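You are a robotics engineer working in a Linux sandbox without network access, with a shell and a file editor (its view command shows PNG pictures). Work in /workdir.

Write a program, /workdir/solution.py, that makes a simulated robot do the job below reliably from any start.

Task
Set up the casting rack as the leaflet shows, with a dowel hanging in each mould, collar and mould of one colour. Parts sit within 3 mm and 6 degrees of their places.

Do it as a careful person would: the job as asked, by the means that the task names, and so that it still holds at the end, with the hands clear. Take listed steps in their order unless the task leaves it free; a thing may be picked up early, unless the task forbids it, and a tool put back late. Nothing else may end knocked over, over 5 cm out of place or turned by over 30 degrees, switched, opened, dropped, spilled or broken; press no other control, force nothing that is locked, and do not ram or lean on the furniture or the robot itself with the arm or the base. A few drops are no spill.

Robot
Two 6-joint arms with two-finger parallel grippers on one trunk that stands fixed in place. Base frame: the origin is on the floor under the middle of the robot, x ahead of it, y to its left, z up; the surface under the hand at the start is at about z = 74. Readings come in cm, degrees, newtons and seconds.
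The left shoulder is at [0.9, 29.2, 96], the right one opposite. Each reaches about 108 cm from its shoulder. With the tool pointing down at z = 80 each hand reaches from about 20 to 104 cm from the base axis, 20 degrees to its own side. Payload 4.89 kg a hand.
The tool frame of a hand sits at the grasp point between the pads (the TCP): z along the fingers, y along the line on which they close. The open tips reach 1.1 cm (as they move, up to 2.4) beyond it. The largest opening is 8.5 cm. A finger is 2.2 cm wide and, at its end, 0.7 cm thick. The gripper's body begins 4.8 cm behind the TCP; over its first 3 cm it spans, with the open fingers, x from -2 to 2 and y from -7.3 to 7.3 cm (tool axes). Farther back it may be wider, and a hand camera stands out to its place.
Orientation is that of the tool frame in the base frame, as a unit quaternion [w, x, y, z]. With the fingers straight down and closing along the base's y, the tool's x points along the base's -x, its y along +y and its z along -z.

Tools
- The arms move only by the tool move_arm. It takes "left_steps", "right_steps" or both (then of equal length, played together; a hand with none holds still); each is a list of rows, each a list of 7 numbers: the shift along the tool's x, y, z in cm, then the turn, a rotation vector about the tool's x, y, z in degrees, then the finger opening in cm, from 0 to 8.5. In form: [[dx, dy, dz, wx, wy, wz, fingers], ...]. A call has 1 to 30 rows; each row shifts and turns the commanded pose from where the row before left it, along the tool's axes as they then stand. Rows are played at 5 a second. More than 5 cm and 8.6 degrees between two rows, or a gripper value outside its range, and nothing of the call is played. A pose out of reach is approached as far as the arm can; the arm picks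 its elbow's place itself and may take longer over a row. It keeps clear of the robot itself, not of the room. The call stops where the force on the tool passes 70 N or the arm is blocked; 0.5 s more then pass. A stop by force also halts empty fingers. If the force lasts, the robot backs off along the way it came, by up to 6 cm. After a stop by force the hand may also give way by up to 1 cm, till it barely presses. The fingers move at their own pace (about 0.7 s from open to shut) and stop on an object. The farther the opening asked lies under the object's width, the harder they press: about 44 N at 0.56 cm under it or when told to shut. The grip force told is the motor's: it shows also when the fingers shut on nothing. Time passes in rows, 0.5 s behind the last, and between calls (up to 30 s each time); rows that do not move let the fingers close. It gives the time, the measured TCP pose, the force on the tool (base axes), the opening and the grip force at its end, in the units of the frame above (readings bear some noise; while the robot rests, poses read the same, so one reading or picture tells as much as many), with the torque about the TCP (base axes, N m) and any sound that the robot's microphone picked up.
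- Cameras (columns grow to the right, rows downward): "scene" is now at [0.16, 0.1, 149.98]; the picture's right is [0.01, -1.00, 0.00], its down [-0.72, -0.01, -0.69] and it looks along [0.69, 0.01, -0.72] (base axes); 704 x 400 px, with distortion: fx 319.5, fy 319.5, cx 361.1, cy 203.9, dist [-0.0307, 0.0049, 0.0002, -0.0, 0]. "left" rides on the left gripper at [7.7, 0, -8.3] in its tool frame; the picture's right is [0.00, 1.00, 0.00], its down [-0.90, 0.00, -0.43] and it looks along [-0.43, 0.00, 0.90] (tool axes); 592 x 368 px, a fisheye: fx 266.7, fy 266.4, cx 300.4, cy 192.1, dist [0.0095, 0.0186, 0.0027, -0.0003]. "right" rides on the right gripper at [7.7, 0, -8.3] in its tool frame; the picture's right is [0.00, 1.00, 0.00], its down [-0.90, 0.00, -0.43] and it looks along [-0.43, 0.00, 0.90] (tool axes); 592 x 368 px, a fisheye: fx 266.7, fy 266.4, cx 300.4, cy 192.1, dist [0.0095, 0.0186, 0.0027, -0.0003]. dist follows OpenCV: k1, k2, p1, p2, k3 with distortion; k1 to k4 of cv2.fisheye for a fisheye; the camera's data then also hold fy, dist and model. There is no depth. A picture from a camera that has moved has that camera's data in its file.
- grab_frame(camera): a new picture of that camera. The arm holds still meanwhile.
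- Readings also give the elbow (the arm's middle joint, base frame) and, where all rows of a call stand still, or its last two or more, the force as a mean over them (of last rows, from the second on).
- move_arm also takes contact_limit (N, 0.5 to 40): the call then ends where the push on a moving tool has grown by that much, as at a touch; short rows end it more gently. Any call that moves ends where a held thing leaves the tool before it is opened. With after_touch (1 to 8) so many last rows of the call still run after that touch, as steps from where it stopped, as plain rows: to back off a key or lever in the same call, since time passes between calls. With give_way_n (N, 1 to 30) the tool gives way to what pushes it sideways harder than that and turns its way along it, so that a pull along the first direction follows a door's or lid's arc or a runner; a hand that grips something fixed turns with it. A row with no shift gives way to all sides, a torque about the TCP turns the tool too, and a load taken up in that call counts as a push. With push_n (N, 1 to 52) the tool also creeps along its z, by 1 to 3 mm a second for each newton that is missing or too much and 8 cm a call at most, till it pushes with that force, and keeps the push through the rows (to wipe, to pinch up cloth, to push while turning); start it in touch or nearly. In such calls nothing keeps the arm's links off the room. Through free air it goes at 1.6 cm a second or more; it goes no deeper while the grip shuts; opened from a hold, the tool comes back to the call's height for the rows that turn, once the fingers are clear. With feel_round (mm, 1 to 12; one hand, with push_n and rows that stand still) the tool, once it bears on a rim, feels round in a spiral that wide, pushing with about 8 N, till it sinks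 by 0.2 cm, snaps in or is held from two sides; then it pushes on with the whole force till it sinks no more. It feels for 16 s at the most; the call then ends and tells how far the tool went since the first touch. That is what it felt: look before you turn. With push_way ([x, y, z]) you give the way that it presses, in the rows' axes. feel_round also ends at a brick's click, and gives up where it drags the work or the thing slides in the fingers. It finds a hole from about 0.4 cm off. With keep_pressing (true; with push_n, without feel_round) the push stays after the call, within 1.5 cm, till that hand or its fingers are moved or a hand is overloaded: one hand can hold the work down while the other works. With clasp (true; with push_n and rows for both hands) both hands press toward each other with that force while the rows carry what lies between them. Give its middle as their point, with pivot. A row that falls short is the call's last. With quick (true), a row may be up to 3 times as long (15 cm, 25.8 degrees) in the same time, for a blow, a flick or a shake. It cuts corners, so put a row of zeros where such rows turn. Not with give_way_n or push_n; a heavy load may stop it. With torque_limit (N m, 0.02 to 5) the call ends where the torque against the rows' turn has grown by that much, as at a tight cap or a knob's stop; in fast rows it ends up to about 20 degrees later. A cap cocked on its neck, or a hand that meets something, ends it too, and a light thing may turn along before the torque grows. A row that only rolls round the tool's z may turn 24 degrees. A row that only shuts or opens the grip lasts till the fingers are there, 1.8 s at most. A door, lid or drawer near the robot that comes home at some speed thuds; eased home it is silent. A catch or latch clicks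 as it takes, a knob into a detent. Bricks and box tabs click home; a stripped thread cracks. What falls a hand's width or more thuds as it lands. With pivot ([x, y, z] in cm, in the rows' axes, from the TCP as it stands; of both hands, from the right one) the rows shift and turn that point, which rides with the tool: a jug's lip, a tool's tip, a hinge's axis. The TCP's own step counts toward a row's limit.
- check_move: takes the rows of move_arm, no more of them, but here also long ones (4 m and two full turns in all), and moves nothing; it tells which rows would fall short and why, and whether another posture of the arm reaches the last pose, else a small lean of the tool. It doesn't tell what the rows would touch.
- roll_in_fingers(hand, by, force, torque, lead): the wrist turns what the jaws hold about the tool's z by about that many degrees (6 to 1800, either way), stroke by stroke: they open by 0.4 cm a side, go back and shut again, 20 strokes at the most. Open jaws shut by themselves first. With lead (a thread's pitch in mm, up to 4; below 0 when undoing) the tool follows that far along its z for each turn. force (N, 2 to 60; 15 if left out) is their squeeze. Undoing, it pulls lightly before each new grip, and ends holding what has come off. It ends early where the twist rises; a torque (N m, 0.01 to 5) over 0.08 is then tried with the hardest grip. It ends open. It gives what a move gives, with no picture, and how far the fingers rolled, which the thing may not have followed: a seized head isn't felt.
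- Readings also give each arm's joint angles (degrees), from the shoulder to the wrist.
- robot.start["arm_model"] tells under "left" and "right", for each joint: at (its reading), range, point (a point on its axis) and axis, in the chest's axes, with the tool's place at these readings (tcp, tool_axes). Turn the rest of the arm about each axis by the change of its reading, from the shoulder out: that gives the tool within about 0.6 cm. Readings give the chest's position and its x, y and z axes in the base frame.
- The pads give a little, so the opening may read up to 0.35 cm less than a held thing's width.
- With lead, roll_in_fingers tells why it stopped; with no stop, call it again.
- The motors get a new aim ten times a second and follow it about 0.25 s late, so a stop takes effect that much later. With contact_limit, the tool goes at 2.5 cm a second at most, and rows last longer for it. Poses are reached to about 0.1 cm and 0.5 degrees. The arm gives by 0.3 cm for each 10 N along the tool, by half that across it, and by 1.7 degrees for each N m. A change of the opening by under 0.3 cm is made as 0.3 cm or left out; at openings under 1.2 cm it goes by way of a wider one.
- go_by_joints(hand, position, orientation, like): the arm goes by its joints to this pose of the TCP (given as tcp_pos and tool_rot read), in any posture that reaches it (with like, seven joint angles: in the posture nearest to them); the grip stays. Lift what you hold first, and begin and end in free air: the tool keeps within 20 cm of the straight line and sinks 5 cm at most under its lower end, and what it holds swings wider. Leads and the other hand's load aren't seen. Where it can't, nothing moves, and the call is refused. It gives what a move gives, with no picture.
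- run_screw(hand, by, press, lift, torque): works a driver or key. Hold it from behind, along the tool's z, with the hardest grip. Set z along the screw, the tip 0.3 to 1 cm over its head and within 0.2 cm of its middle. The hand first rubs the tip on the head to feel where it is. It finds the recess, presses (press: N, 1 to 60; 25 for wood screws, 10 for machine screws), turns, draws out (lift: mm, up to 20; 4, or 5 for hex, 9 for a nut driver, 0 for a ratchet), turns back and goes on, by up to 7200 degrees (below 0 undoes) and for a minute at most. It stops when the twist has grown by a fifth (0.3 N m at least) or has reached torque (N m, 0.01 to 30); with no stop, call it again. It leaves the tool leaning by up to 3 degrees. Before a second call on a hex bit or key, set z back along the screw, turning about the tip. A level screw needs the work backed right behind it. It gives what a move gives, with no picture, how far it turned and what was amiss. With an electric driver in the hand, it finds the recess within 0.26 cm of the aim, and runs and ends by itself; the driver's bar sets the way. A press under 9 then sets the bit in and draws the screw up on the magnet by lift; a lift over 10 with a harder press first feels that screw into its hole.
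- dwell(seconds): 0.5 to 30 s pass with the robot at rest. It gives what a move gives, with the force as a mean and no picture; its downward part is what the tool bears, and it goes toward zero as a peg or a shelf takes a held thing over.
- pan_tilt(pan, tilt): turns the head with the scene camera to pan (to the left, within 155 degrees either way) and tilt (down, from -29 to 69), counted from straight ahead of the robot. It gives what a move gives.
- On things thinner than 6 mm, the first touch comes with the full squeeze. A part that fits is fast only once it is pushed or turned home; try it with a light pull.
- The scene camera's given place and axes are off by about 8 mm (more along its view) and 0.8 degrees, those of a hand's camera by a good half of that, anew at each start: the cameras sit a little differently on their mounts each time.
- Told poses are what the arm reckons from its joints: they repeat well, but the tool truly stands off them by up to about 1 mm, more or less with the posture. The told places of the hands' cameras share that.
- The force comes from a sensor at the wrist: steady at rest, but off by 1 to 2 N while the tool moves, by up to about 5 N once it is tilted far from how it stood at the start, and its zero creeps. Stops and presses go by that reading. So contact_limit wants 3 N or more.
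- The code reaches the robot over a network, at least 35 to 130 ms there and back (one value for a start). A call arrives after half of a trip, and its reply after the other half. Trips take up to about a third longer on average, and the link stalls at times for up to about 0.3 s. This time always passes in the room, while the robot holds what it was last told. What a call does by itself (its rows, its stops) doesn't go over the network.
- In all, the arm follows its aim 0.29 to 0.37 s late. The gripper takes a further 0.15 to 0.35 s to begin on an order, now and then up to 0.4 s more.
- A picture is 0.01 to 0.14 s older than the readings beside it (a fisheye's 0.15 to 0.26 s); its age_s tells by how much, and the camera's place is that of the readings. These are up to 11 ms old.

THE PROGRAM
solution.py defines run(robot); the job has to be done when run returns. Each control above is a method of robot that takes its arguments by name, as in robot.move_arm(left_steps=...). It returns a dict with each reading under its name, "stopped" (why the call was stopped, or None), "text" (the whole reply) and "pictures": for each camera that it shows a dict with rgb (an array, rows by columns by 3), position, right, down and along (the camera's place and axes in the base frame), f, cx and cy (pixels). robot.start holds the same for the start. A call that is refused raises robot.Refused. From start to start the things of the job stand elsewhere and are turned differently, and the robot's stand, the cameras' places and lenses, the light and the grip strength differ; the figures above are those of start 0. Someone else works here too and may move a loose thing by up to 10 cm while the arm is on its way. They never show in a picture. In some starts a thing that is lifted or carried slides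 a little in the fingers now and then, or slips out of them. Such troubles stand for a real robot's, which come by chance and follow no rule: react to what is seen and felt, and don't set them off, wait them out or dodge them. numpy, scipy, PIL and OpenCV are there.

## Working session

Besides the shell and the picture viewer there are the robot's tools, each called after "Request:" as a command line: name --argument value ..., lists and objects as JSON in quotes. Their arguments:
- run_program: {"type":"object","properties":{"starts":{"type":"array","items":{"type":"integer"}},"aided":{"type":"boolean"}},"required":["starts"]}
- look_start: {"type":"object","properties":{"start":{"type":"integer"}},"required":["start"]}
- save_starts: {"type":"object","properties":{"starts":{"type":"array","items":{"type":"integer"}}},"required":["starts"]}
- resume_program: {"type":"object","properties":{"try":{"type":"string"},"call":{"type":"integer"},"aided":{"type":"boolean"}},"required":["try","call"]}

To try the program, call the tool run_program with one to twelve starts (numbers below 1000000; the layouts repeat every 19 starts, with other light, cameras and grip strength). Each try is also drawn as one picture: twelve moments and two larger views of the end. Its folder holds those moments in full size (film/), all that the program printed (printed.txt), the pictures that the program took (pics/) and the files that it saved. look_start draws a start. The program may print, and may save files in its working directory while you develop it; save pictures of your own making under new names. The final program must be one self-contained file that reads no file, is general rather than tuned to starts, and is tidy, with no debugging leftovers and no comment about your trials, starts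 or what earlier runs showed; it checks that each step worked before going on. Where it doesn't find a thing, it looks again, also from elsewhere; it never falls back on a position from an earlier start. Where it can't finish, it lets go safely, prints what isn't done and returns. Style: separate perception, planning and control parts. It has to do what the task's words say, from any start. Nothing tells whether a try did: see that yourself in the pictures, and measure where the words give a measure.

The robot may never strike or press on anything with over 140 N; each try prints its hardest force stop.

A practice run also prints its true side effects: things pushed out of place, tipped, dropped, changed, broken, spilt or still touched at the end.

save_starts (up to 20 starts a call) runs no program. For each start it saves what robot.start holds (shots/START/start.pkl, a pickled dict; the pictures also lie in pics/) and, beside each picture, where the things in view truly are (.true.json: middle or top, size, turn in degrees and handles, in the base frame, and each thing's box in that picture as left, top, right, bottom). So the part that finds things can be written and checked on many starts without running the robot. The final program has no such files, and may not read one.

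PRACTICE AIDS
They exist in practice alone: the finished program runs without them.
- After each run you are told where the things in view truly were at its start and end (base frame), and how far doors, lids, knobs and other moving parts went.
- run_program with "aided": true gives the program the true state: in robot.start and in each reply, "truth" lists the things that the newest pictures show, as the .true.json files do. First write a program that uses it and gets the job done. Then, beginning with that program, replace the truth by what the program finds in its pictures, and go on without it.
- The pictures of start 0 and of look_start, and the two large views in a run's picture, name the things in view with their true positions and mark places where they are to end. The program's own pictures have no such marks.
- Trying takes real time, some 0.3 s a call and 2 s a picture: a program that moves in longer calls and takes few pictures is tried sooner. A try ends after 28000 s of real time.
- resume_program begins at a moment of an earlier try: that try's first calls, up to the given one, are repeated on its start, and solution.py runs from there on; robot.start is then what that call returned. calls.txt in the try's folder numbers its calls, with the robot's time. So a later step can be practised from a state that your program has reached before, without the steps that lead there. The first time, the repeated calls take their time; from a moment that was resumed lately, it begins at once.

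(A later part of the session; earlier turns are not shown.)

```bash
cd /workdir; ls runs/003_start1 runs/003_start1/pics; cat runs/003_start1/calls.txt | cut -c1-200 | head; grep -n "left_tcp_pos\|^GO\|left_tool_rot\|stop" runs/003_start1/printed.txt | cut -c1-150| head -60; cat > up.py <<'E'
import cv2,sys,numpy as np
out=sys.argv[1]; sc=float(sys.argv[2]); rot=int(sys.argv[3]); cols=int(sys.argv[4])
ims=[]
for f in sys.argv[5:]:
    im=cv2.imread(f)
    if rot and 'scene' not in f: im=im[::-1,::-1]
    if len(sys.argv)>6: im=cv2.resize(im,(592,368))
    im=cv2.resize(im,None,fx=sc,fy=sc,interpolation=cv2.INTER_CUBIC)
    cv2.putText(im,f.split('/')[-1],(5,18),0,0.6,(0,255,255),2)
    ims.append(im)
while len(ims)%cols: ims.append(ims[0]*0)
cv2.imwrite(out,np.vstack([np.hstack(ims[i:i+cols]) for i in range(0,len(ims),cols)]))
E
python3 up.py v/a.png 1.3 1 2 $(ls runs/003_start1/pics/*left.png | tail -n +2| head -6); python3 up.py v/b.png 1.3 1 2 $(ls runs/003_start1/pics/*.png | grep -v 000_ | tail -n +7 | head -8)
```

```text
runs/003_start1:
calls.txt
film
film.png
p0.pkl
p1.pkl
p10.pkl
p11.pkl
p12.pkl
p13.pkl
p14.pkl
p2.pkl
p3.pkl
p4.pkl
p5.pkl
p6.pkl
p7.pkl
p8.pkl
p9.pkl
pics
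printed.txt
solution.py

runs/003_start1/pics:
000_left.json
000_left.png
000_right.json
000_right.png
000_scene.json
000_scene.png
002_left.json
002_left.png
004_left.json
004_left.png
006_left.json
006_left.png
009_left.json
009_left.png
011_left.json
011_left.png
013_left.json
013_left.png
016_left.json
016_left.png
018_left.json
018_left.png
020_left.json
020_left.png
023_left.json
023_left.png
025_left.json
025_left.png
027_left.json
027_left.png
030_right.json
030_right.png
032_right.json
032_right.png
033_scene.json
033_scene.png
1 1.7 s move_arm
2 1.8 s grab_frame
3 3.4 s move_arm
4 3.4 s grab_frame
5 4.5 s move_arm
6 4.6 s grab_frame
7 6.1 s move_arm
8 6.1 s grab_frame
9 7.4 s move_arm
10 7.5 s grab_frame
2:GO left [ 70.  10. 105.] 
4:left_tcp_pos: [69.96, 10.0, 105.02]
5:left_tool_rot: [0.257, -0.001, 0.966, 0.003]
24:PIC taken dict_keys(['stopped', 'text', 'taken', 'truth', 'pictures'])
25:GO left [ 82.   5. 103.] 
27:left_tcp_pos: [82.05, 4.96, 102.98]
28:left_tool_rot: [0.302, 0.002, 0.953, -0.003]
47:PIC taken dict_keys(['stopped', 'text', 'taken', 'truth', 'pictures'])
48:GO left [ 84.  12. 101.] 
50:left_tcp_pos: [83.95, 12.0, 101.03]
51:left_tool_rot: [0.302, -0.003, 0.953, -0.001]
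70:PIC taken dict_keys(['stopped', 'text', 'taken', 'truth', 'pictures'])
71:GO left [ 84.  -2. 101.] 
73:left_tcp_pos: [83.95, -2.07, 100.97]
74:left_tool_rot: [0.3, 0.002, 0.954, 0.003]
93:PIC taken dict_keys(['stopped', 'text', 'taken', 'truth', 'pictures'])
94:GO left [84. -2. 91.] 
96:left_tcp_pos: [83.97, -1.92, 91.05]
97:left_tool_rot: [0.342, 0.001, 0.94, -0.004]
116:PIC taken dict_keys(['stopped', 'text', 'taken', 'truth', 'pictures'])
117:GO left [84. 12. 91.] 
119:left_tcp_pos: [83.97, 11.92, 91.01]
120:left_tool_rot: [0.342, -0.001, 0.94, 0.001]
139:PIC taken dict_keys(['stopped', 'text', 'taken', 'truth', 'pictures'])
140:GO left [74.  5. 92.] 
142:left_tcp_pos: [74.0, 4.99, 92.03]
143:left_tool_rot: [-0.085, -0.001, 0.996, 0.002]
162:PIC taken dict_keys(['stopped', 'text', 'taken', 'truth', 'pictures'])
163:GO left [74. 18. 86.] 
165:left_tcp_pos: [74.0, 18.02, 85.89]
166:left_tool_rot: [-0.091, -0.001, 0.996, 0.0]
185:PIC taken dict_keys(['stopped', 'text', 'taken', 'truth', 'pictures'])
186:GO left [74. -8. 86.] 
188:left_tcp_pos: [73.83, -8.06, 86.11]
189:left_tool_rot: [-0.086, 0.004, 0.996, 0.0]
208:PIC taken dict_keys(['stopped', 'text', 'taken', 'truth', 'pictures'])
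209:GO left [62.  5. 86.] 
211:left_tcp_pos: [62.03, 4.94, 85.97]
212:left_tool_rot: [0.003, -0.001, 1.0, -0.003]
231:PIC taken dict_keys(['stopped', 'text', 'taken', 'truth', 'pictures'])
232:GO left [62. 35. 86.] 
234:left_tcp_pos: [61.89, 35.07, 86.1]
235:left_tool_rot: [-0.002, 0.0, 1.0, -0.002]
254:PIC taken dict_keys(['stopped', 'text', 'taken', 'truth', 'pictures'])
255:GO left [85. 36. 94.] 
257:left_tcp_pos: [85.04, 36.02, 93.94]
258:left_tool_rot: [0.172, -0.001, 0.985, 0.003]
277:PIC taken dict_keys(['stopped', 'text', 'taken', 'truth', 'pictures'])
278:GO right [ 86. -25.  94.] 
280:left_tcp_pos: [85.0, 36.0, 93.99]
281:left_tool_rot: [0.174, -0.001, 0.985, 0.004]
300:PIC taken dict_keys(['stopped', 'text', 'taken', 'truth', 'pictures'])
301:GO right [ 66. -22.  90.] 
303:left_tcp_pos: [85.0, 36.0, 93.99]
304:left_tool_rot: [0.174, -0.001, 0.985, 0.003]
323:PIC taken dict_keys(['stopped', 'text', 'taken', 'truth', 'pictures'])
324:PIC taken dict_keys(['stopped', 'text', 'taken', 'truth', 'pictures'])
```

View /workdir/v/a.png

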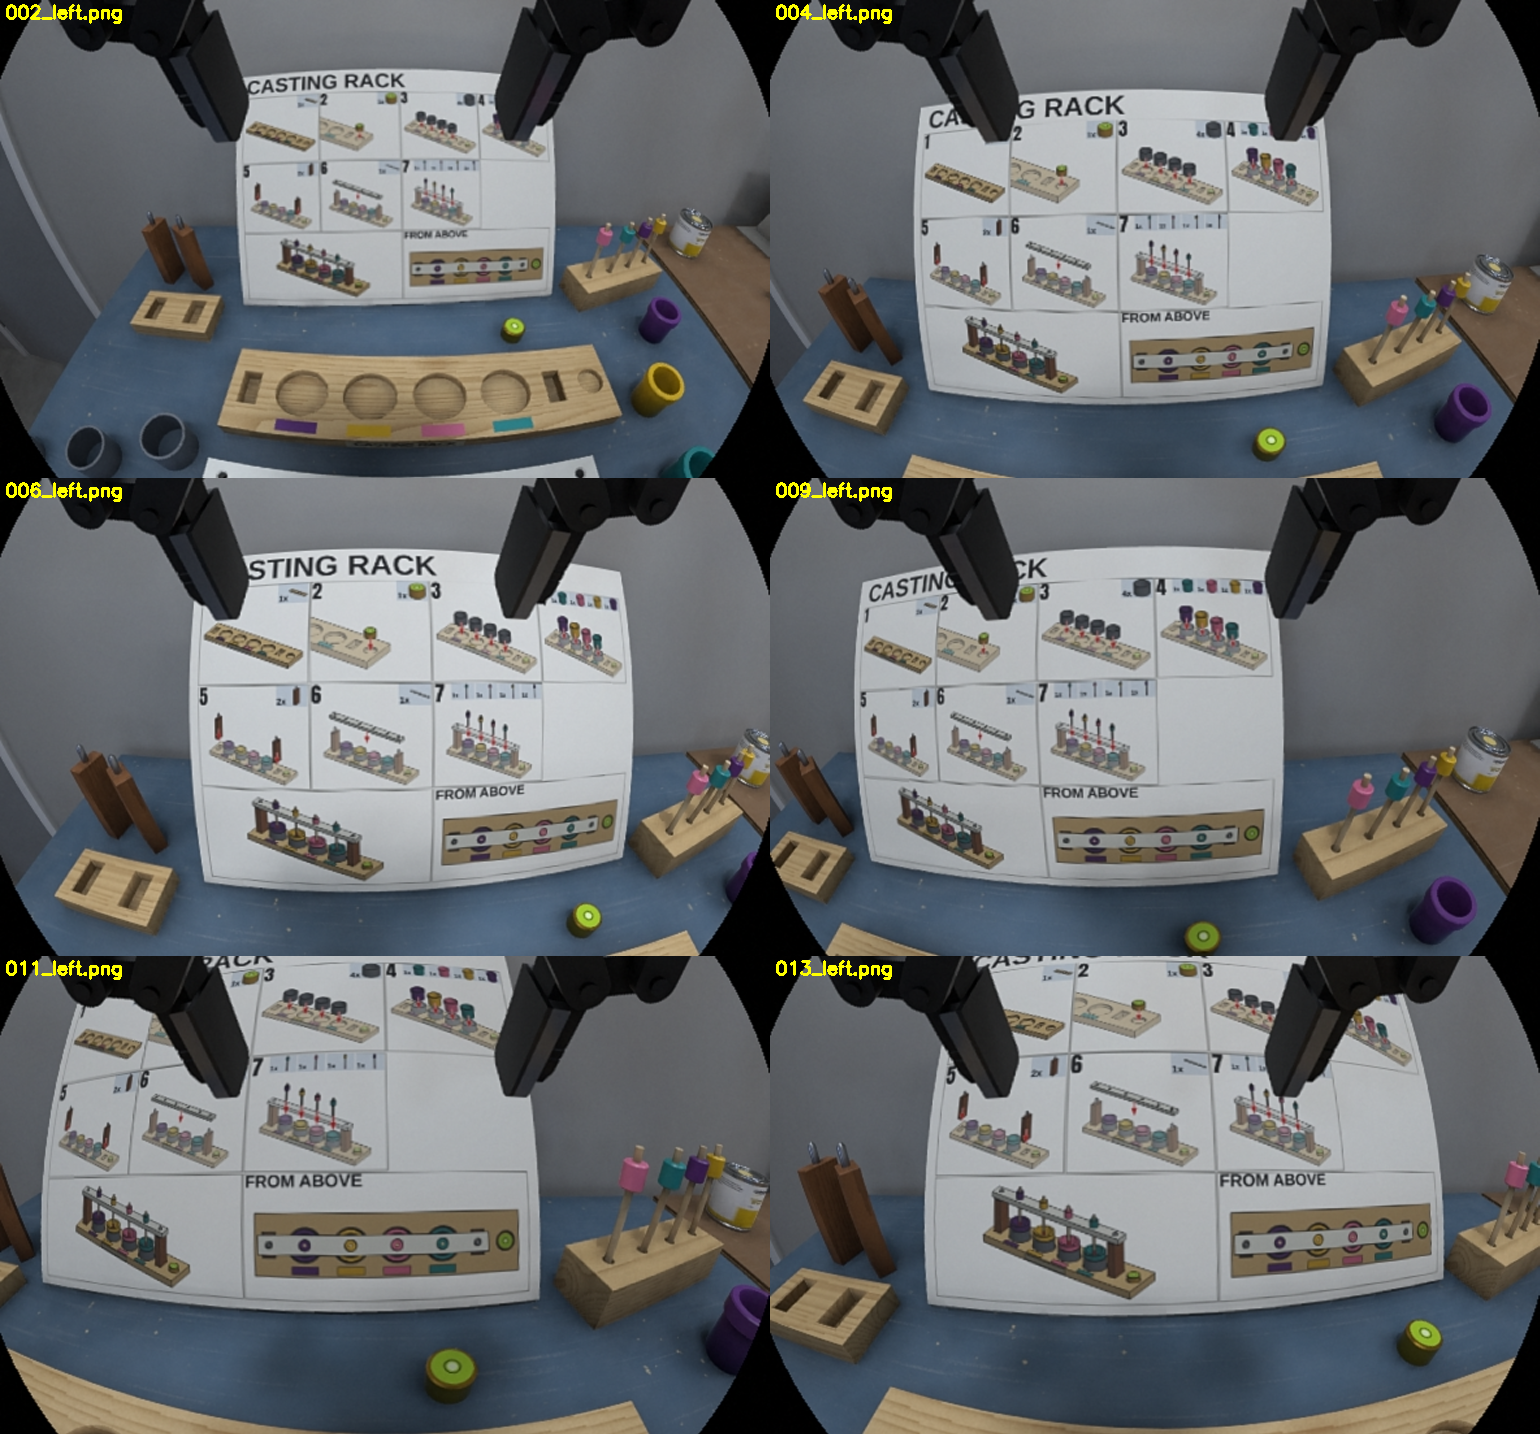

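View /workdir/v/b.png

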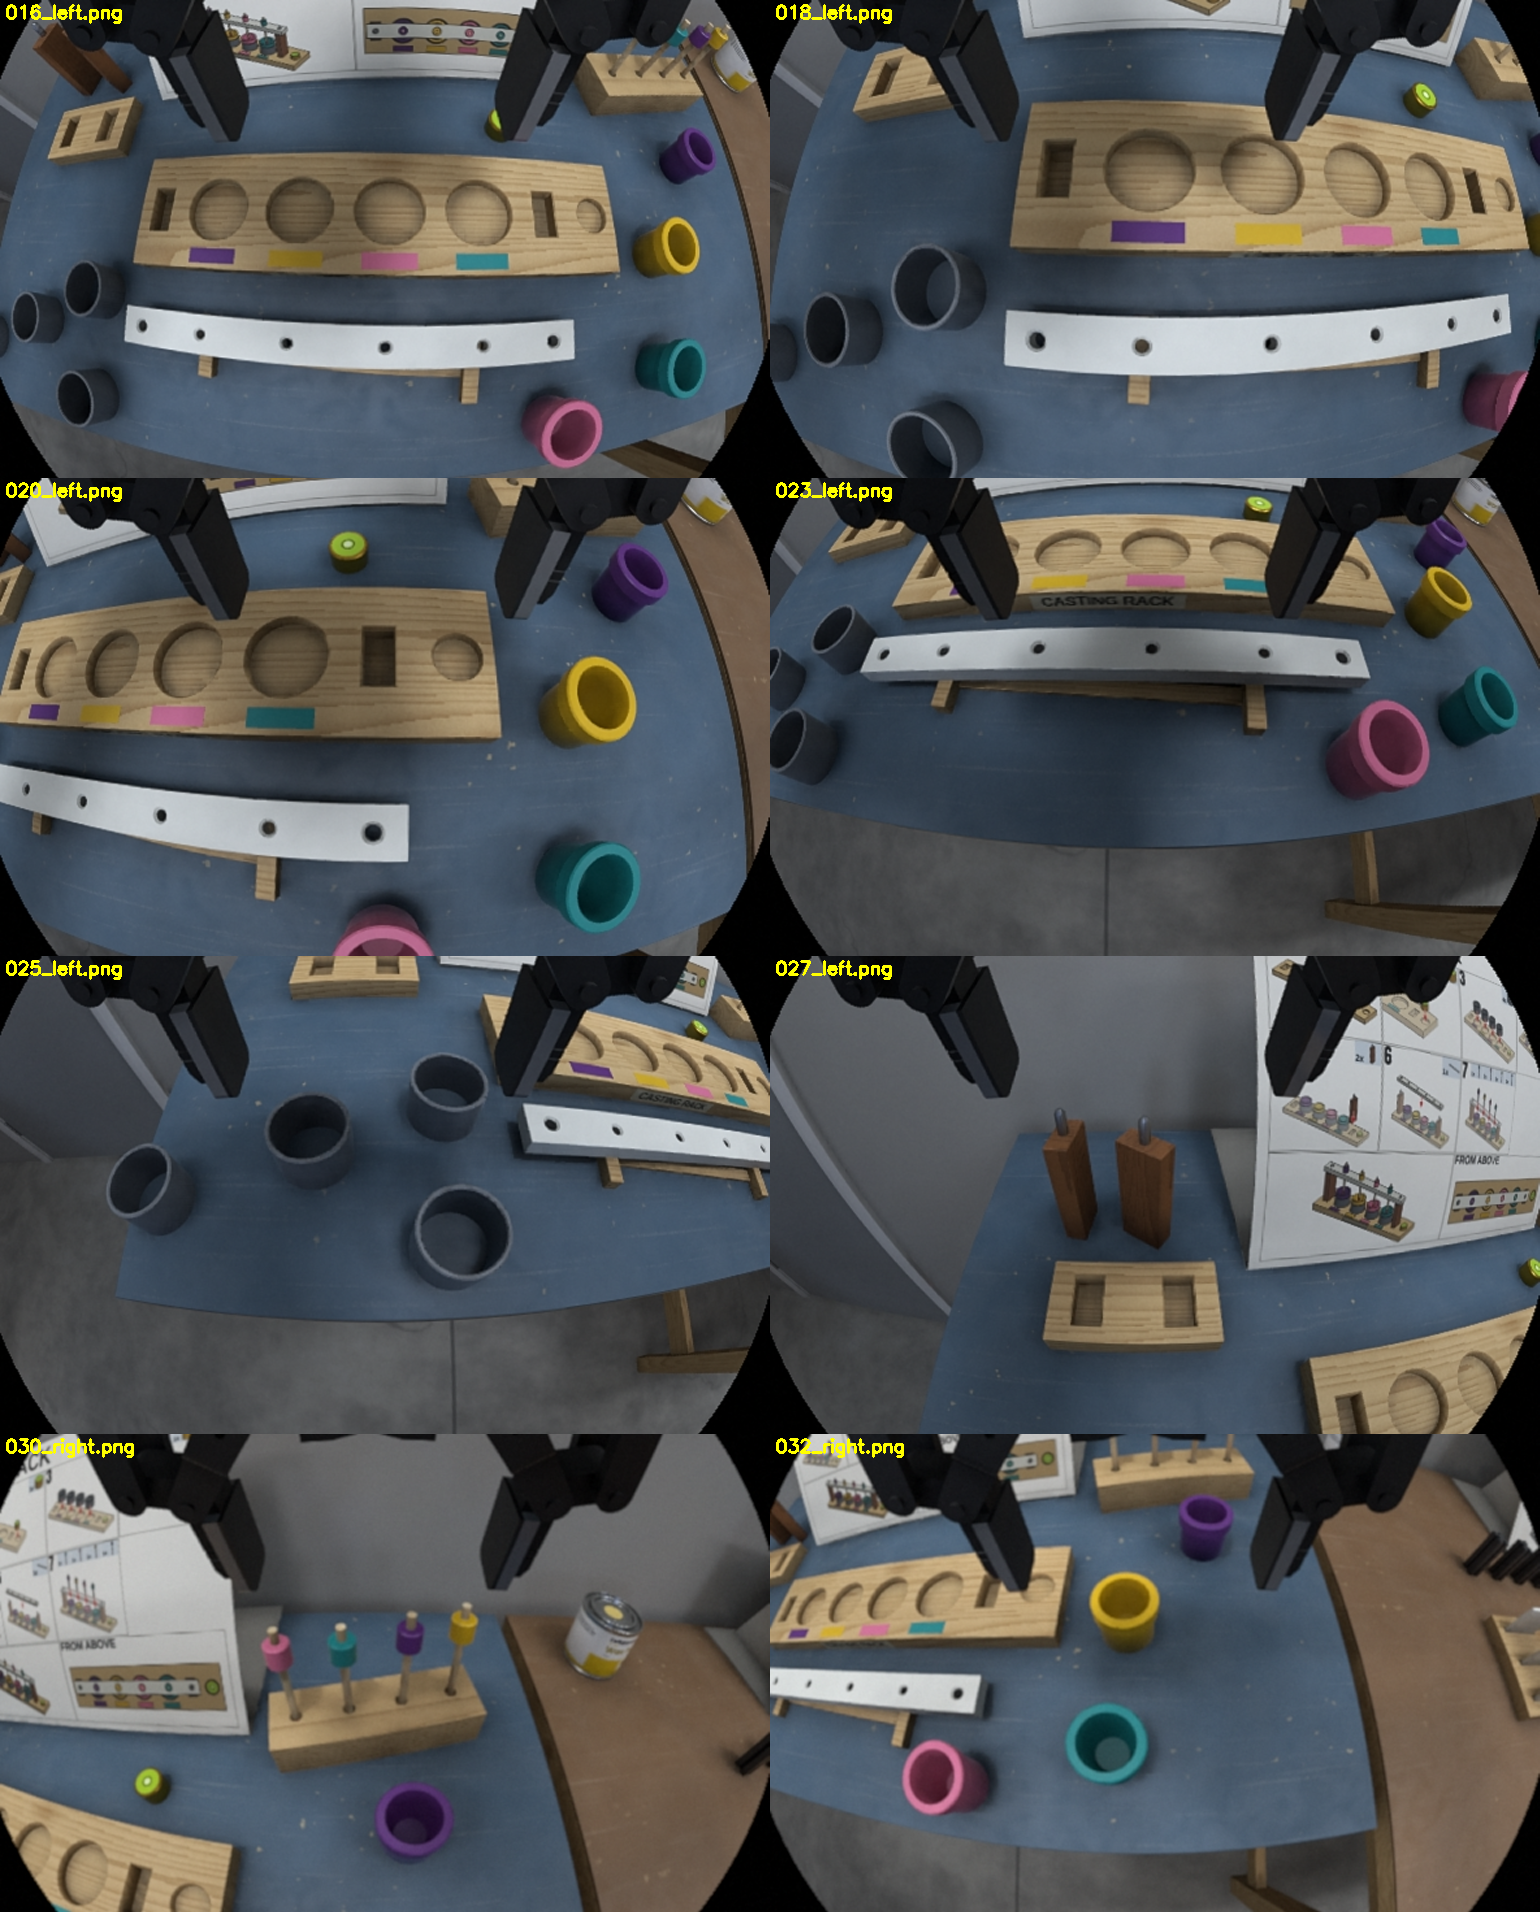

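```bash
cd /workdir; python3 - <<'E'
import pickle,cv2,numpy as np
for i in (6,9,11,12):
    r=pickle.load(open(f'runs/003_start1/p{i}.pkl','rb'))
    print(i,r['taken'],[t['name'] for t in r['truth']] if isinstance(r['truth'],list) else r['truth'])
print(r['truth'])
a=cv2.imread('runs/003_start1/pics/006_left.png')[::-1,::-1][50:330,130:500]
b=cv2.imread('runs/003_start1/pics/013_left.png')[::-1,::-1][0:280,110:480]
cv2.imwrite('v/a.png',np.vstack([cv2.resize(x,None,fx=3.5,fy=3.5,interpolation=cv2.INTER_CUBIC) for x in (a,b)]))
E
cat runs/003_start1/pics/016_left.json; ls runs/003_start1/film
```

```text
6  ['casting rack base', 'round spirit level', 'mould jacket', 'silicone mould', 'collared dowel', 'mould jacket', 'silicone mould', 'collared dowel', 'mould jacket', 'silicone mould', 'collared dowel', 'mould jacket', 'silicone mould', 'collared dowel', 'rack upright', 'rack upright']
9  ['casting rack base', 'round spirit level', 'mould jacket', 'silicone mould', 'collared dowel', 'mould jacket', 'silicone mould', 'collared dowel', 'mould jacket', 'silicone mould', 'collared dowel', 'mould jacket', 'silicone mould', 'collared dowel', 'rack upright', 'rack upright']
11  ['casting rack base', 'round spirit level', 'mould jacket', 'silicone mould', 'collared dowel', 'mould jacket', 'silicone mould', 'collared dowel', 'mould jacket', 'silicone mould', 'collared dowel', 'mould jacket', 'silicone mould', 'collared dowel', 'rack upright', 'rack upright']
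12  ['casting rack base', 'round spirit level', 'mould jacket', 'silicone mould', 'collared dowel', 'mould jacket', 'silicone mould', 'collared dowel', 'mould jacket', 'silicone mould', 'collared dowel', 'mould jacket', 'silicone mould', 'collared dowel', 'rack upright', 'rack upright']
[{'name': 'casting rack base', 'centre': [75.8, 5.2, 75.1], 'size': [40.6, 9.6, 2.2], 'yaw': -91.0, 'tilt': 0, 'foot_top_z': [74.0, 76.2]}, {'name': 'round spirit level', 'centre': [84.5, -6.1, 74.9], 'size': [2.8, 2.8, 1.8], 'yaw': 84.0, 'tilt': 0, 'foot_top_z': [74.0, 75.8]}, {'name': 'mould jacket', 'centre': [61.9, 49.2, 75.7], 'size': [4.9, 4.9, 3.5], 'yaw': 92.0, 'tilt': 0, 'foot_top_z': [74.0, 77.5]}, {'name': 'silicone mould', 'centre': [82.0, -27.5, 76.4], 'size': [4.7, 4.7, 4.8], 'yaw': 124.0, 'tilt': 0, 'foot_top_z': [74.0, 78.8]}, {'name': 'collared dowel', 'centre': [92.0, -27.3, 80.4], 'size': [1.8, 1.8, 11.8], 'yaw': 101.0, 'tilt': 2, 'foot_top_z': [74.5, 86.3]}, {'name': 'mould jacket', 'centre': [68.7, 30.3, 75.7], 'size': [4.9, 4.9, 3.5], 'yaw': 72.0, 'tilt': 0, 'foot_top_z': [74.0, 77.5]}, {'name': 'silicone mould', 'centre': [72.2, -20.6, 76.4], 'size': [4.7, 4.7, 4.8], 'yaw': 166.0, 'tilt': 0, 'foot_top_z': [74.0, 78.8]}, {'name': 'collared dowel', 'centre': [92.9, -31.2, 80.4], 'size': [1.8, 1.8, 11.8], 'yaw': 101.0, 'tilt': 2, 'foot_top_z': [74.5, 86.3]}, {'name': 'mould jacket', 'centre': [59.1, 30.5, 75.7], 'size': [4.9, 4.9, 3.5], 'yaw': 80.0, 'tilt': 0, 'foot_top_z': [74.0, 77.5]}, {'name': 'silicone mould', 'centre': [59.1, -8.3, 76.4], 'size': [4.7, 4.7, 4.8], 'yaw': 77.0, 'tilt': 0, 'foot_top_z': [74.0, 78.8]}, {'name': 'collared dowel', 'centre': [90.5, -18.8, 80.4], 'size': [1.8, 1.8, 11.8], 'yaw': 101.0, 'tilt': 2, 'foot_top_z': [74.5, 86.3]}, {'name': 'mould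 jacket', 'centre': [65.2, 38.8, 75.7], 'size': [4.9, 4.9, 3.5], 'yaw': -159.0, 'tilt': 0, 'foot_top_z': [74.0, 77.5]}, {'name': 'silicone mould', 'centre': [62.0, -19.7, 76.4], 'size': [4.7, 4.7, 4.8], 'yaw': 65.0, 'tilt': 0, 'foot_top_z': [74.0, 78.8]}, {'name': 'collared dowel', 'centre': [91.0, -23.0, 80.4], 'size': [1.8, 1.8, 11.8], 'yaw': 101.0, 'tilt': 1, 'foot_top_z': [74.5, 86.3]}, {'name': 'rack upright', 'centre': [94.4, 41.8, 80.0], 'size': [1.8, 3.6, 12.0], 'yaw': 80.0, 'tilt': 0, 'foot_top_z': [74.0, 86.0]}, {'name': 'rack upright', 'centre': [93.3, 36.1, 80.0], 'size': [1.8, 3.6, 12.0], 'yaw': 146.0, 'tilt': 0, 'foot_top_z': [74.0, 86.0]}]
{"position": [67.88, 4.88, 101.55], "right": [-0.0019, 1.0, 0.0053], "down": [0.963, 0.0005, 0.2694], "along": [0.2694, 0.0055, -0.963], "f": 266.7, "cx": 300.4, "cy": 192.1, "fy": 266.4, "dist": [0.0095, 0.0186, 0.0027, -0.0003], "model": "fisheye", "age_s": 0.16}00_0s.png
01_6s.png
02_6s.png
03_11s.png
04_11s.png
05_17s.png
06_17s.png
07_24s.png
08_24s.png
09_26s.png
10_26s.png
11_26s.png
```

View /workdir/v/a.png

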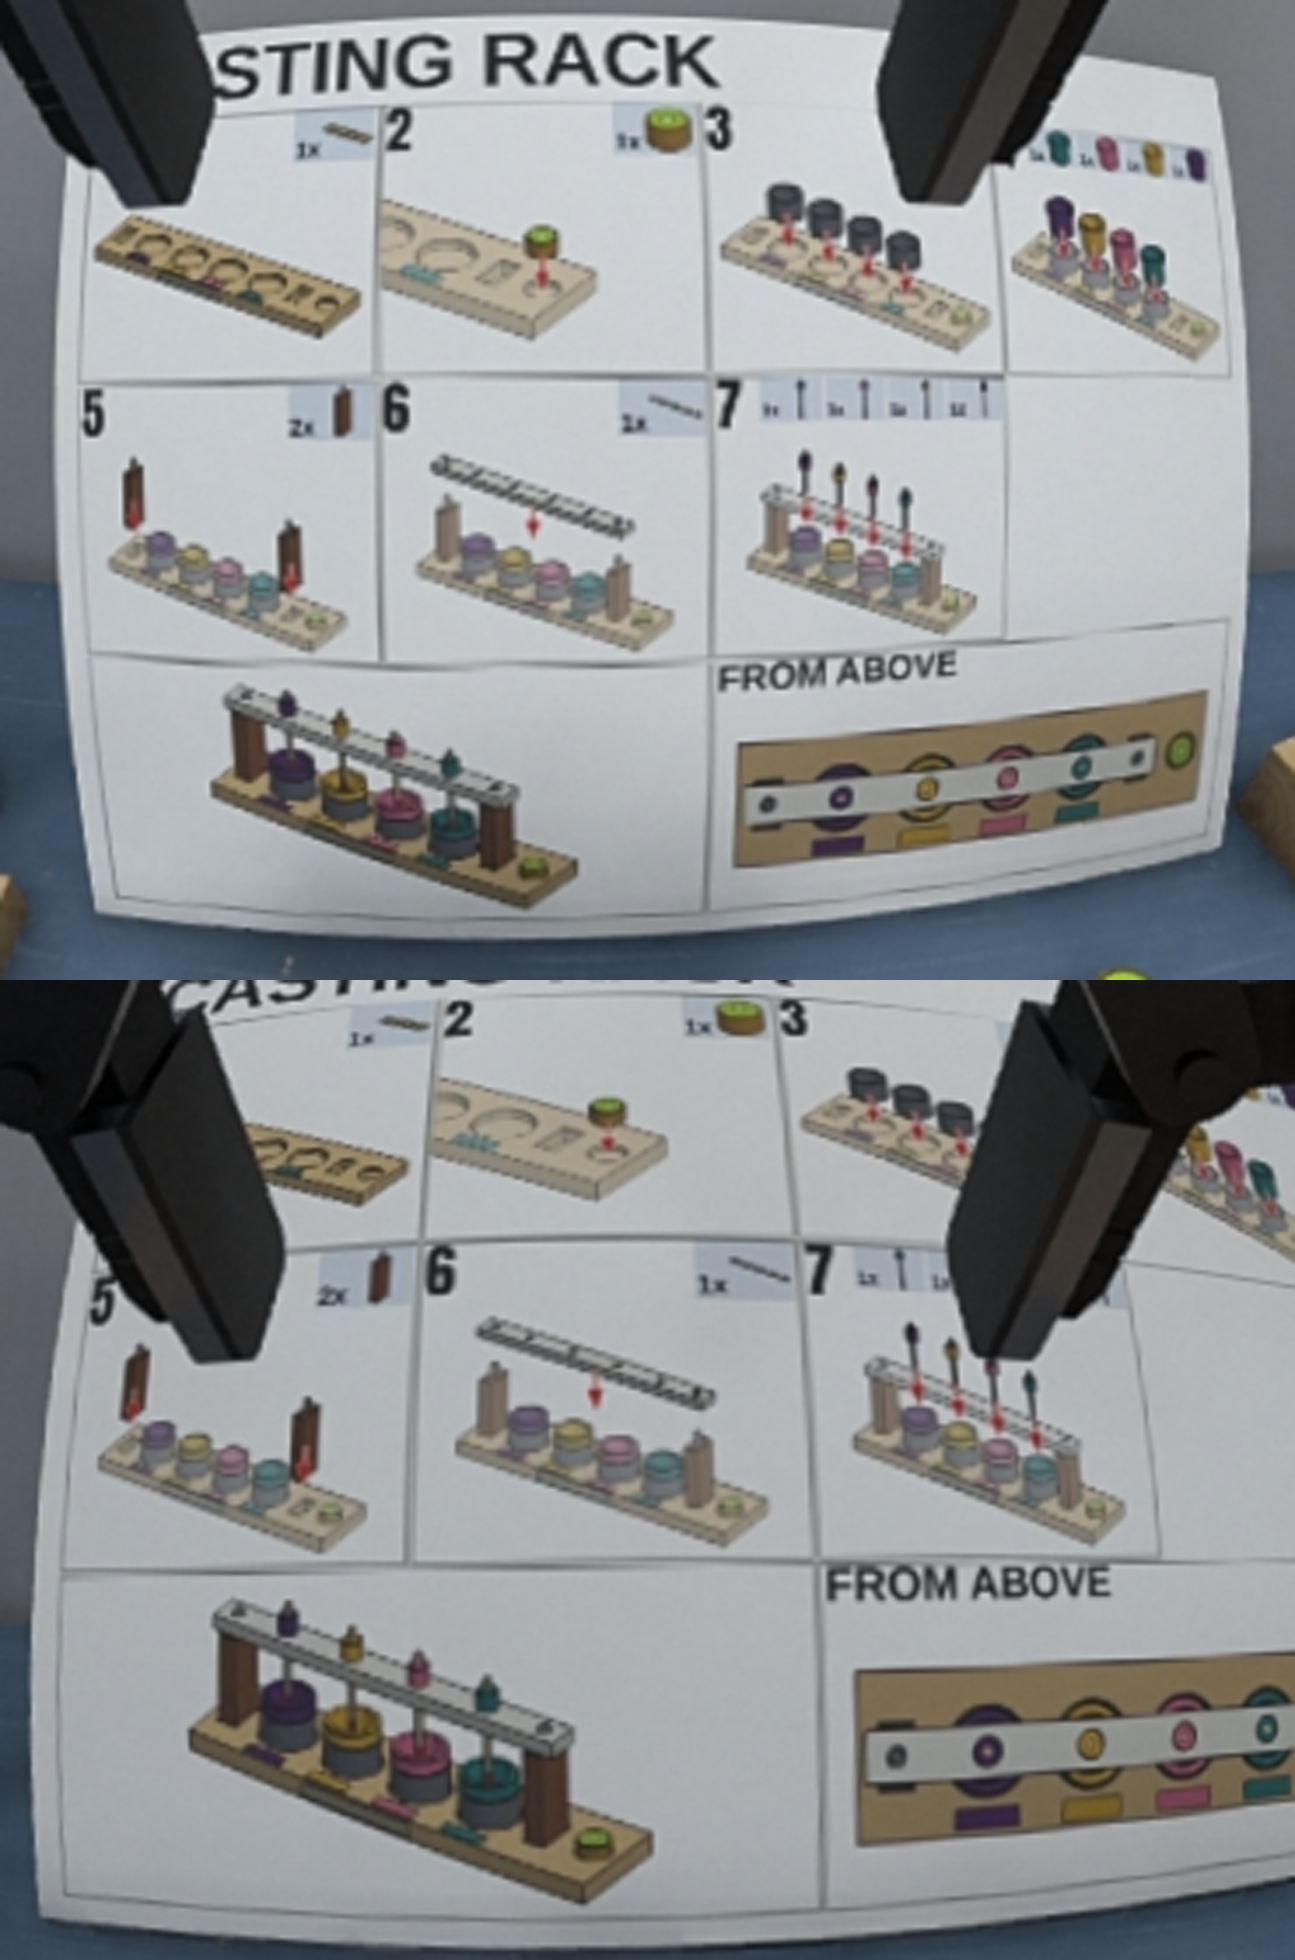

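View /workdir/runs/003_start1/film.png

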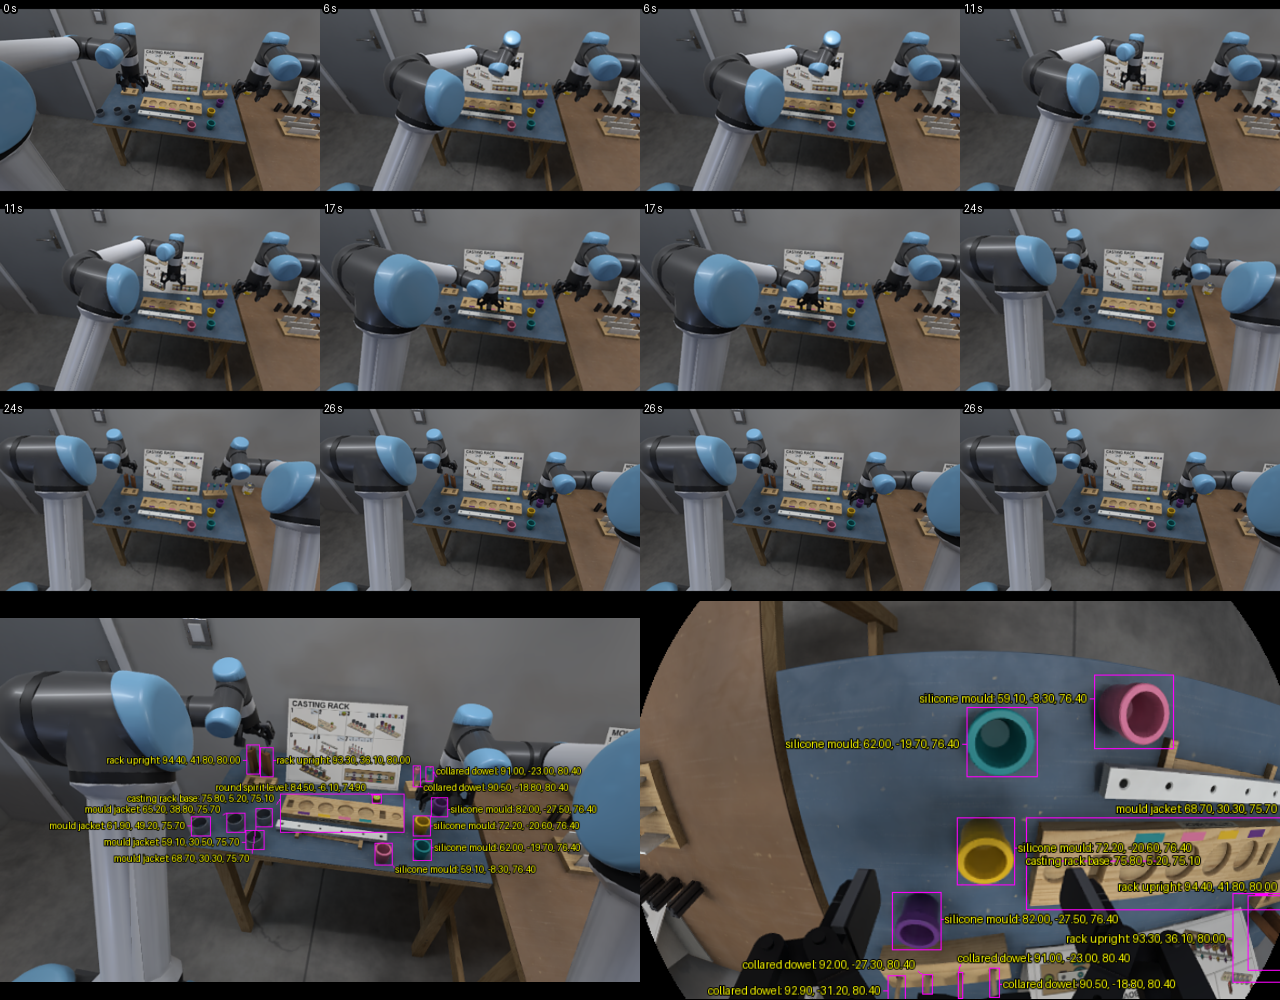

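```bash
cd /workdir; cat > solution.py <<'E'
import numpy as np, cv2, pickle
from scipy.spatial.transform import Rotation as Rot
def Rq(q): return Rot.from_quat([q[1],q[2],q[3],q[0]]).as_matrix()
DOWN=np.diag([-1.,1,-1])
def ori(yaw=0,pitch=0,roll=0):
    return Rot.from_euler('z',yaw,degrees=True).as_matrix()@Rot.from_euler('y',-pitch,degrees=True).as_matrix()@Rot.from_euler('x',roll,degrees=True).as_matrix()@DOWN
class B:
    def __init__(s,robot): s.r=robot; s.last=robot.start; s.log=[]; s.cmd={h:s.pose(h) for h in('left','right')}
    def pose(s,h): return np.array(s.last[h+'_tcp_pos']),Rq(s.last[h+'_tool_rot'])
    def rep(s,h,tag):
        p,R=s.pose(h); pc,Rc=s.cmd[h]
        print(tag,h,'t',s.last['t'],'cmd',np.round(pc,2),'err',np.round(p-pc,2),np.round(Rot.from_matrix(R@Rc.T).as_rotvec(degrees=True),2),s.last['stopped'],s.last[h+'_force'],s.last[h+'_grip_width'])
    def go(s,h,p,R,g=8.5,tail=2,**kw):
        p0,R0=s.cmd[h]; p=np.array(p,float)
        rv=Rot.from_matrix(R0.T@R).as_rotvec()
        n=int(max(1,np.ceil(np.linalg.norm(p-p0)/4),np.ceil(np.degrees(np.linalg.norm(rv))/8)))
        rows=[];Rc=R0
        for i in range(n):
            rows.append(list(Rc.T@(p-p0)/n)+list(np.degrees(rv)/n)+[g])
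            Rc=Rc@Rot.from_rotvec(rv/n).as_matrix()
        rows+=[[0]*6+[g]]*tail
        rows=[[float(x) for x in r] for r in rows]
        s.last=s.r.move_arm(**{h+'_steps':rows},**kw)
        s.cmd[h]=(p,R); s.rep(h,'go')
    def dwell(s,h):
        s.last=s.r.dwell(seconds=0.6); s.rep(h,'dwell')
    def pic(s,c):
        r=s.r.grab_frame(camera=c)
        s.log.append((c,dict(s.last),r['pictures'][c]))
def run(robot):
    b=B(robot)
    h='left'
    b.go('right',[55,-50,105],ori())
    b.go(h,[72,5,95],ori(0,-10),tail=0); b.dwell(h); b.dwell(h); b.pic(h)
    for i in range(4): b.go(h,[72,5,95],ori(0,-10))
    for i in range(6): b.go(h,[72+0.03*i,5,95],ori(0,-10))
    for i in range(6): b.go(h,[72,5,95],ori(0.1*i,-10))
    for p,o in [([72,5,90],(90,-10)),([72,15,86],(90,-10)),([76,-8,86],(90,0)),([70,-2,88],(45,-10)),([72,18,84],(0,-20)),([72,5,84],(0,-20)),([72,-9,84],(0,-20)),([70,14,88],(-45,0)),([72,5,90],(-90,-10)),([72,-5,86],(-90,-10)),([70,18,86],(-90,0)),([68,5,88],(0,20)),([72,5,92],(0,0,25)),([72,5,92],(0,0,-25)),([60,18,82],(0,20)),([62,32,82],(0,0)),([64,34,83],(70,0)),([64,34,90],(0,0)),([84,38,92],(0,20)),([91,38,93],(0,10)),([88,38,93],(50,10)),([88,40,93],(-50,10))]:
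        b.go(h,p,ori(*o)); b.dwell(h); b.pic(h)
    b.go(h,[60,40,100],ori())
    for g in (8.5,7,6,5,4,3,2,1,0):
        b.go(h,[60,40,100],ori(0,0),g=g,tail=5); b.pic(h)
    h='right'
    for p,o in [([72,-8,95],(0,-10)),([72,5,90],(90,-10)),([76,-8,86],(90,0)),([70,-2,88],(45,-10)),([72,18,84],(0,-20)),([72,-9,84],(0,-20)),([70,14,88],(-45,0)),([72,5,90],(-90,-10)),([72,-5,86],(-90,-10)),([68,5,88],(0,20)),([72,5,92],(0,0,25)),([72,5,92],(0,0,-25)),([66,-18,84],(0,0)),([64,-18,84],(-70,10)),([80,-8,82],(0,10)),([80,-22,92],(0,10)),([88,-24,90],(0,15)),([88,-24,92],(-50,15)),([88,-24,92],(50,15))]:
        b.go(h,p,ori(*o)); b.dwell(h); b.pic(h)
    r=robot.check_move(right_steps=[[-30,0,0,0,0,0,8.5]]); print(r)
    pickle.dump(b.log,open('log.pkl','wb'))
E
```

```text
(no output)
```

Request:
run_program --starts '[1]'

```text
start 1: the program ran to its end; ended at 201 s after 164 calls; force stops 0; side effects: none; picture: runs/004_start1/film.png
truly, at the start (base frame, cm): casting rack base middle [75.8, 5.2, 75.1], turned -91.0 degrees; round spirit level middle [84.5, -6.1, 74.9], turned 84.0 degrees; mould jacket middle [61.9, 49.2, 75.7], turned 92.0 degrees; silicone mould middle [82.0, -27.5, 76.4], turned 124.0 degrees; collared dowel middle [92.0, -27.3, 80.4], turned 101.0 degrees; mould jacket middle [68.7, 30.3, 75.7], turned 72.0 degrees; silicone mould middle [72.2, -20.6, 76.4], turned 166.0 degrees; collared dowel middle [92.9, -31.2, 80.4], turned 101.0 degrees; mould jacket middle [59.1, 30.5, 75.7], turned 80.0 degrees; silicone mould middle [59.1, -8.3, 76.4], turned 77.0 degrees; collared dowel middle [90.5, -18.8, 80.4], turned 101.0 degrees; mould jacket middle [65.2, 38.8, 75.7], turned -159.0 degrees; silicone mould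 middle [62.0, -19.7, 76.4], turned 65.0 degrees; collared dowel middle [91.0, -23.0, 80.4], turned 101.0 degrees; rack upright middle [94.4, 41.8, 80.0], turned 80.0 degrees; rack upright middle [93.3, 36.1, 80.0], turned 146.0 degrees
truly, at the end (base frame, cm): casting rack base middle [75.8, 5.2, 75.1], turned -91.0 degrees; round spirit level middle [84.5, -6.1, 74.9], turned 84.0 degrees; mould jacket middle [61.9, 49.2, 75.7], turned 92.0 degrees; silicone mould middle [83.4, -19.8, 76.4], turned 122.0 degrees; collared dowel middle [92.0, -27.3, 80.4], turned 101.0 degrees; mould jacket middle [68.7, 30.3, 75.7], turned 72.0 degrees; silicone mould middle [72.2, -20.6, 76.4], turned 166.0 degrees; collared dowel middle [92.9, -31.2, 80.4], turned 101.0 degrees; mould jacket middle [59.1, 30.5, 75.7], turned 80.0 degrees; silicone mould middle [59.1, -8.3, 76.4], turned 77.0 degrees; collared dowel middle [90.5, -18.8, 80.4], turned 101.0 degrees; mould jacket middle [65.2, 38.8, 75.7], turned -159.0 degrees; silicone mould middle [62.0, -19.7, 76.4], turned 65.0 degrees; collared dowel middle [91.0, -23.0, 80.4], turned 101.0 degrees; rack upright middle [94.4, 41.8, 80.0], turned 80.0 degrees; rack upright middle [93.3, 36.1, 80.0], turned 146.0 degrees
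[0.5, -1.0, 0.3] 8.52
dwell right t 167.6 cmd [68.  5. 88.] err [ 2.32 -6.83  0.74] [ 1.4  -3.24 13.9 ] None [0.6, -1.0, 0.1] 8.52
go right t 169.6 cmd [72.  5. 92.] err [ 2.05 -6.06  0.96] [ 1.3  -3.26 13.63] None [0.5, -1.4, 0.8] 8.52
dwell right t 170.7 cmd [72.  5. 92.] err [ 2.04 -6.06  0.96] [ 1.3  -3.26 13.63] None [0.4, -1.1, 0.6] 8.52
go right t 173.3 cmd [72.  5. 92.] err [ 2.05 -6.03  0.98] [ 1.26 -3.19 13.77] None [0.3, 0.6, -0.2] 8.52
dwell right t 174.4 cmd [72.  5. 92.] err [ 2.04 -6.04  0.97] [ 1.26 -3.19 13.77] None [0.3, 0.5, 0.1] 8.52
go right t 177.0 cmd [ 66. -18.  84.] err [ 8.08 -6.51  0.31] [ 1.15 -3.1  13.68] None [0.1, -0.1, 0.7] 8.52
dwell right t 178.2 cmd [ 66. -18.  84.] err [ 8.07 -6.48  0.31] [ 1.15 -2.99 13.68] None [0.0, -0.3, 0.8] 8.52
go right t 181.1 cmd [ 64. -18.  84.] err [ 8.14 -7.01  0.17] [ 0.98 -3.24 13.81] None [0.1, -0.4, -0.4] 8.52
dwell right t 182.3 cmd [ 64. -18.  84.] err [ 8.15 -7.01  0.17] [ 0.98 -3.24 13.81] None [0.1, -0.3, -0.5] 8.52
go right t 185.2 cmd [80. -8. 82.] err [ 5.36 -3.43  1.17] [ 1.22 -3.17 13.72] None [0.1, -0.9, 0.4] 8.52
dwell right t 186.4 cmd [80. -8. 82.] err [ 5.36 -3.44  1.18] [ 1.22 -3.17 13.72] None [0.2, -0.8, 0.3] 8.52
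go right t 188.6 cmd [ 80. -22.  92.] err [ 8.2  -3.38  0.96] [ 1.22 -3.17 13.72] None [0.1, -0.4, 0.3] 8.52
dwell right t 189.7 cmd [ 80. -22.  92.] err [ 8.2  -3.36  0.97] [ 1.22 -3.17 13.72] None [-0.2, -0.4, 0.3] 8.52
go right t 191.5 cmd [ 88. -24.  90.] err [ 8.59 -1.34  1.38] [ 1.08 -2.94 13.81] None [-0.3, -1.0, 0.0] 8.52
dwell right t 192.6 cmd [ 88. -24.  90.] err [ 8.58 -1.34  1.38] [ 1.08 -3.07 13.82] None [-0.3, -0.9, 0.0] 8.52
go right t 195.2 cmd [ 88. -24.  92.] err [ 8.44 -1.4   1.42] [ 1.25 -3.27 13.65] None [-0.3, -0.1, -0.5] 8.52
dwell right t 196.3 cmd [ 88. -24.  92.] err [ 8.44 -1.41  1.44] [ 1.08 -3.32 13.75] None [-0.4, -0.2, -0.3] 8.52
go right t 200.1 cmd [ 88. -24.  92.] err [ 8.44 -1.44  1.39] [ 1.34 -3.1  13.69] None [0.2, -0.6, 0.2] 8.52
dwell right t 201.3 cmd [ 88. -24.  92.] err [ 8.44 -1.43  1.4 ] [ 1.34 -3.1  13.69] None [0.1, -0.8, 0.2] 8.52
{'stopped': None, 'text': 'right hand would fall short: row 1 (row 1: joint 3 at its end (1 is at the shoulder); short by 24.1 cm and 0.0 degrees; no clear posture reaches the last pose from here)', 'right hand would fall short': 'row 1 (row 1: joint 3 at its end (1 is at the shoulder); short by 24.1 cm and 0.0 degrees; no clear posture reaches the last pose from here)', 'pictures': {}}
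```

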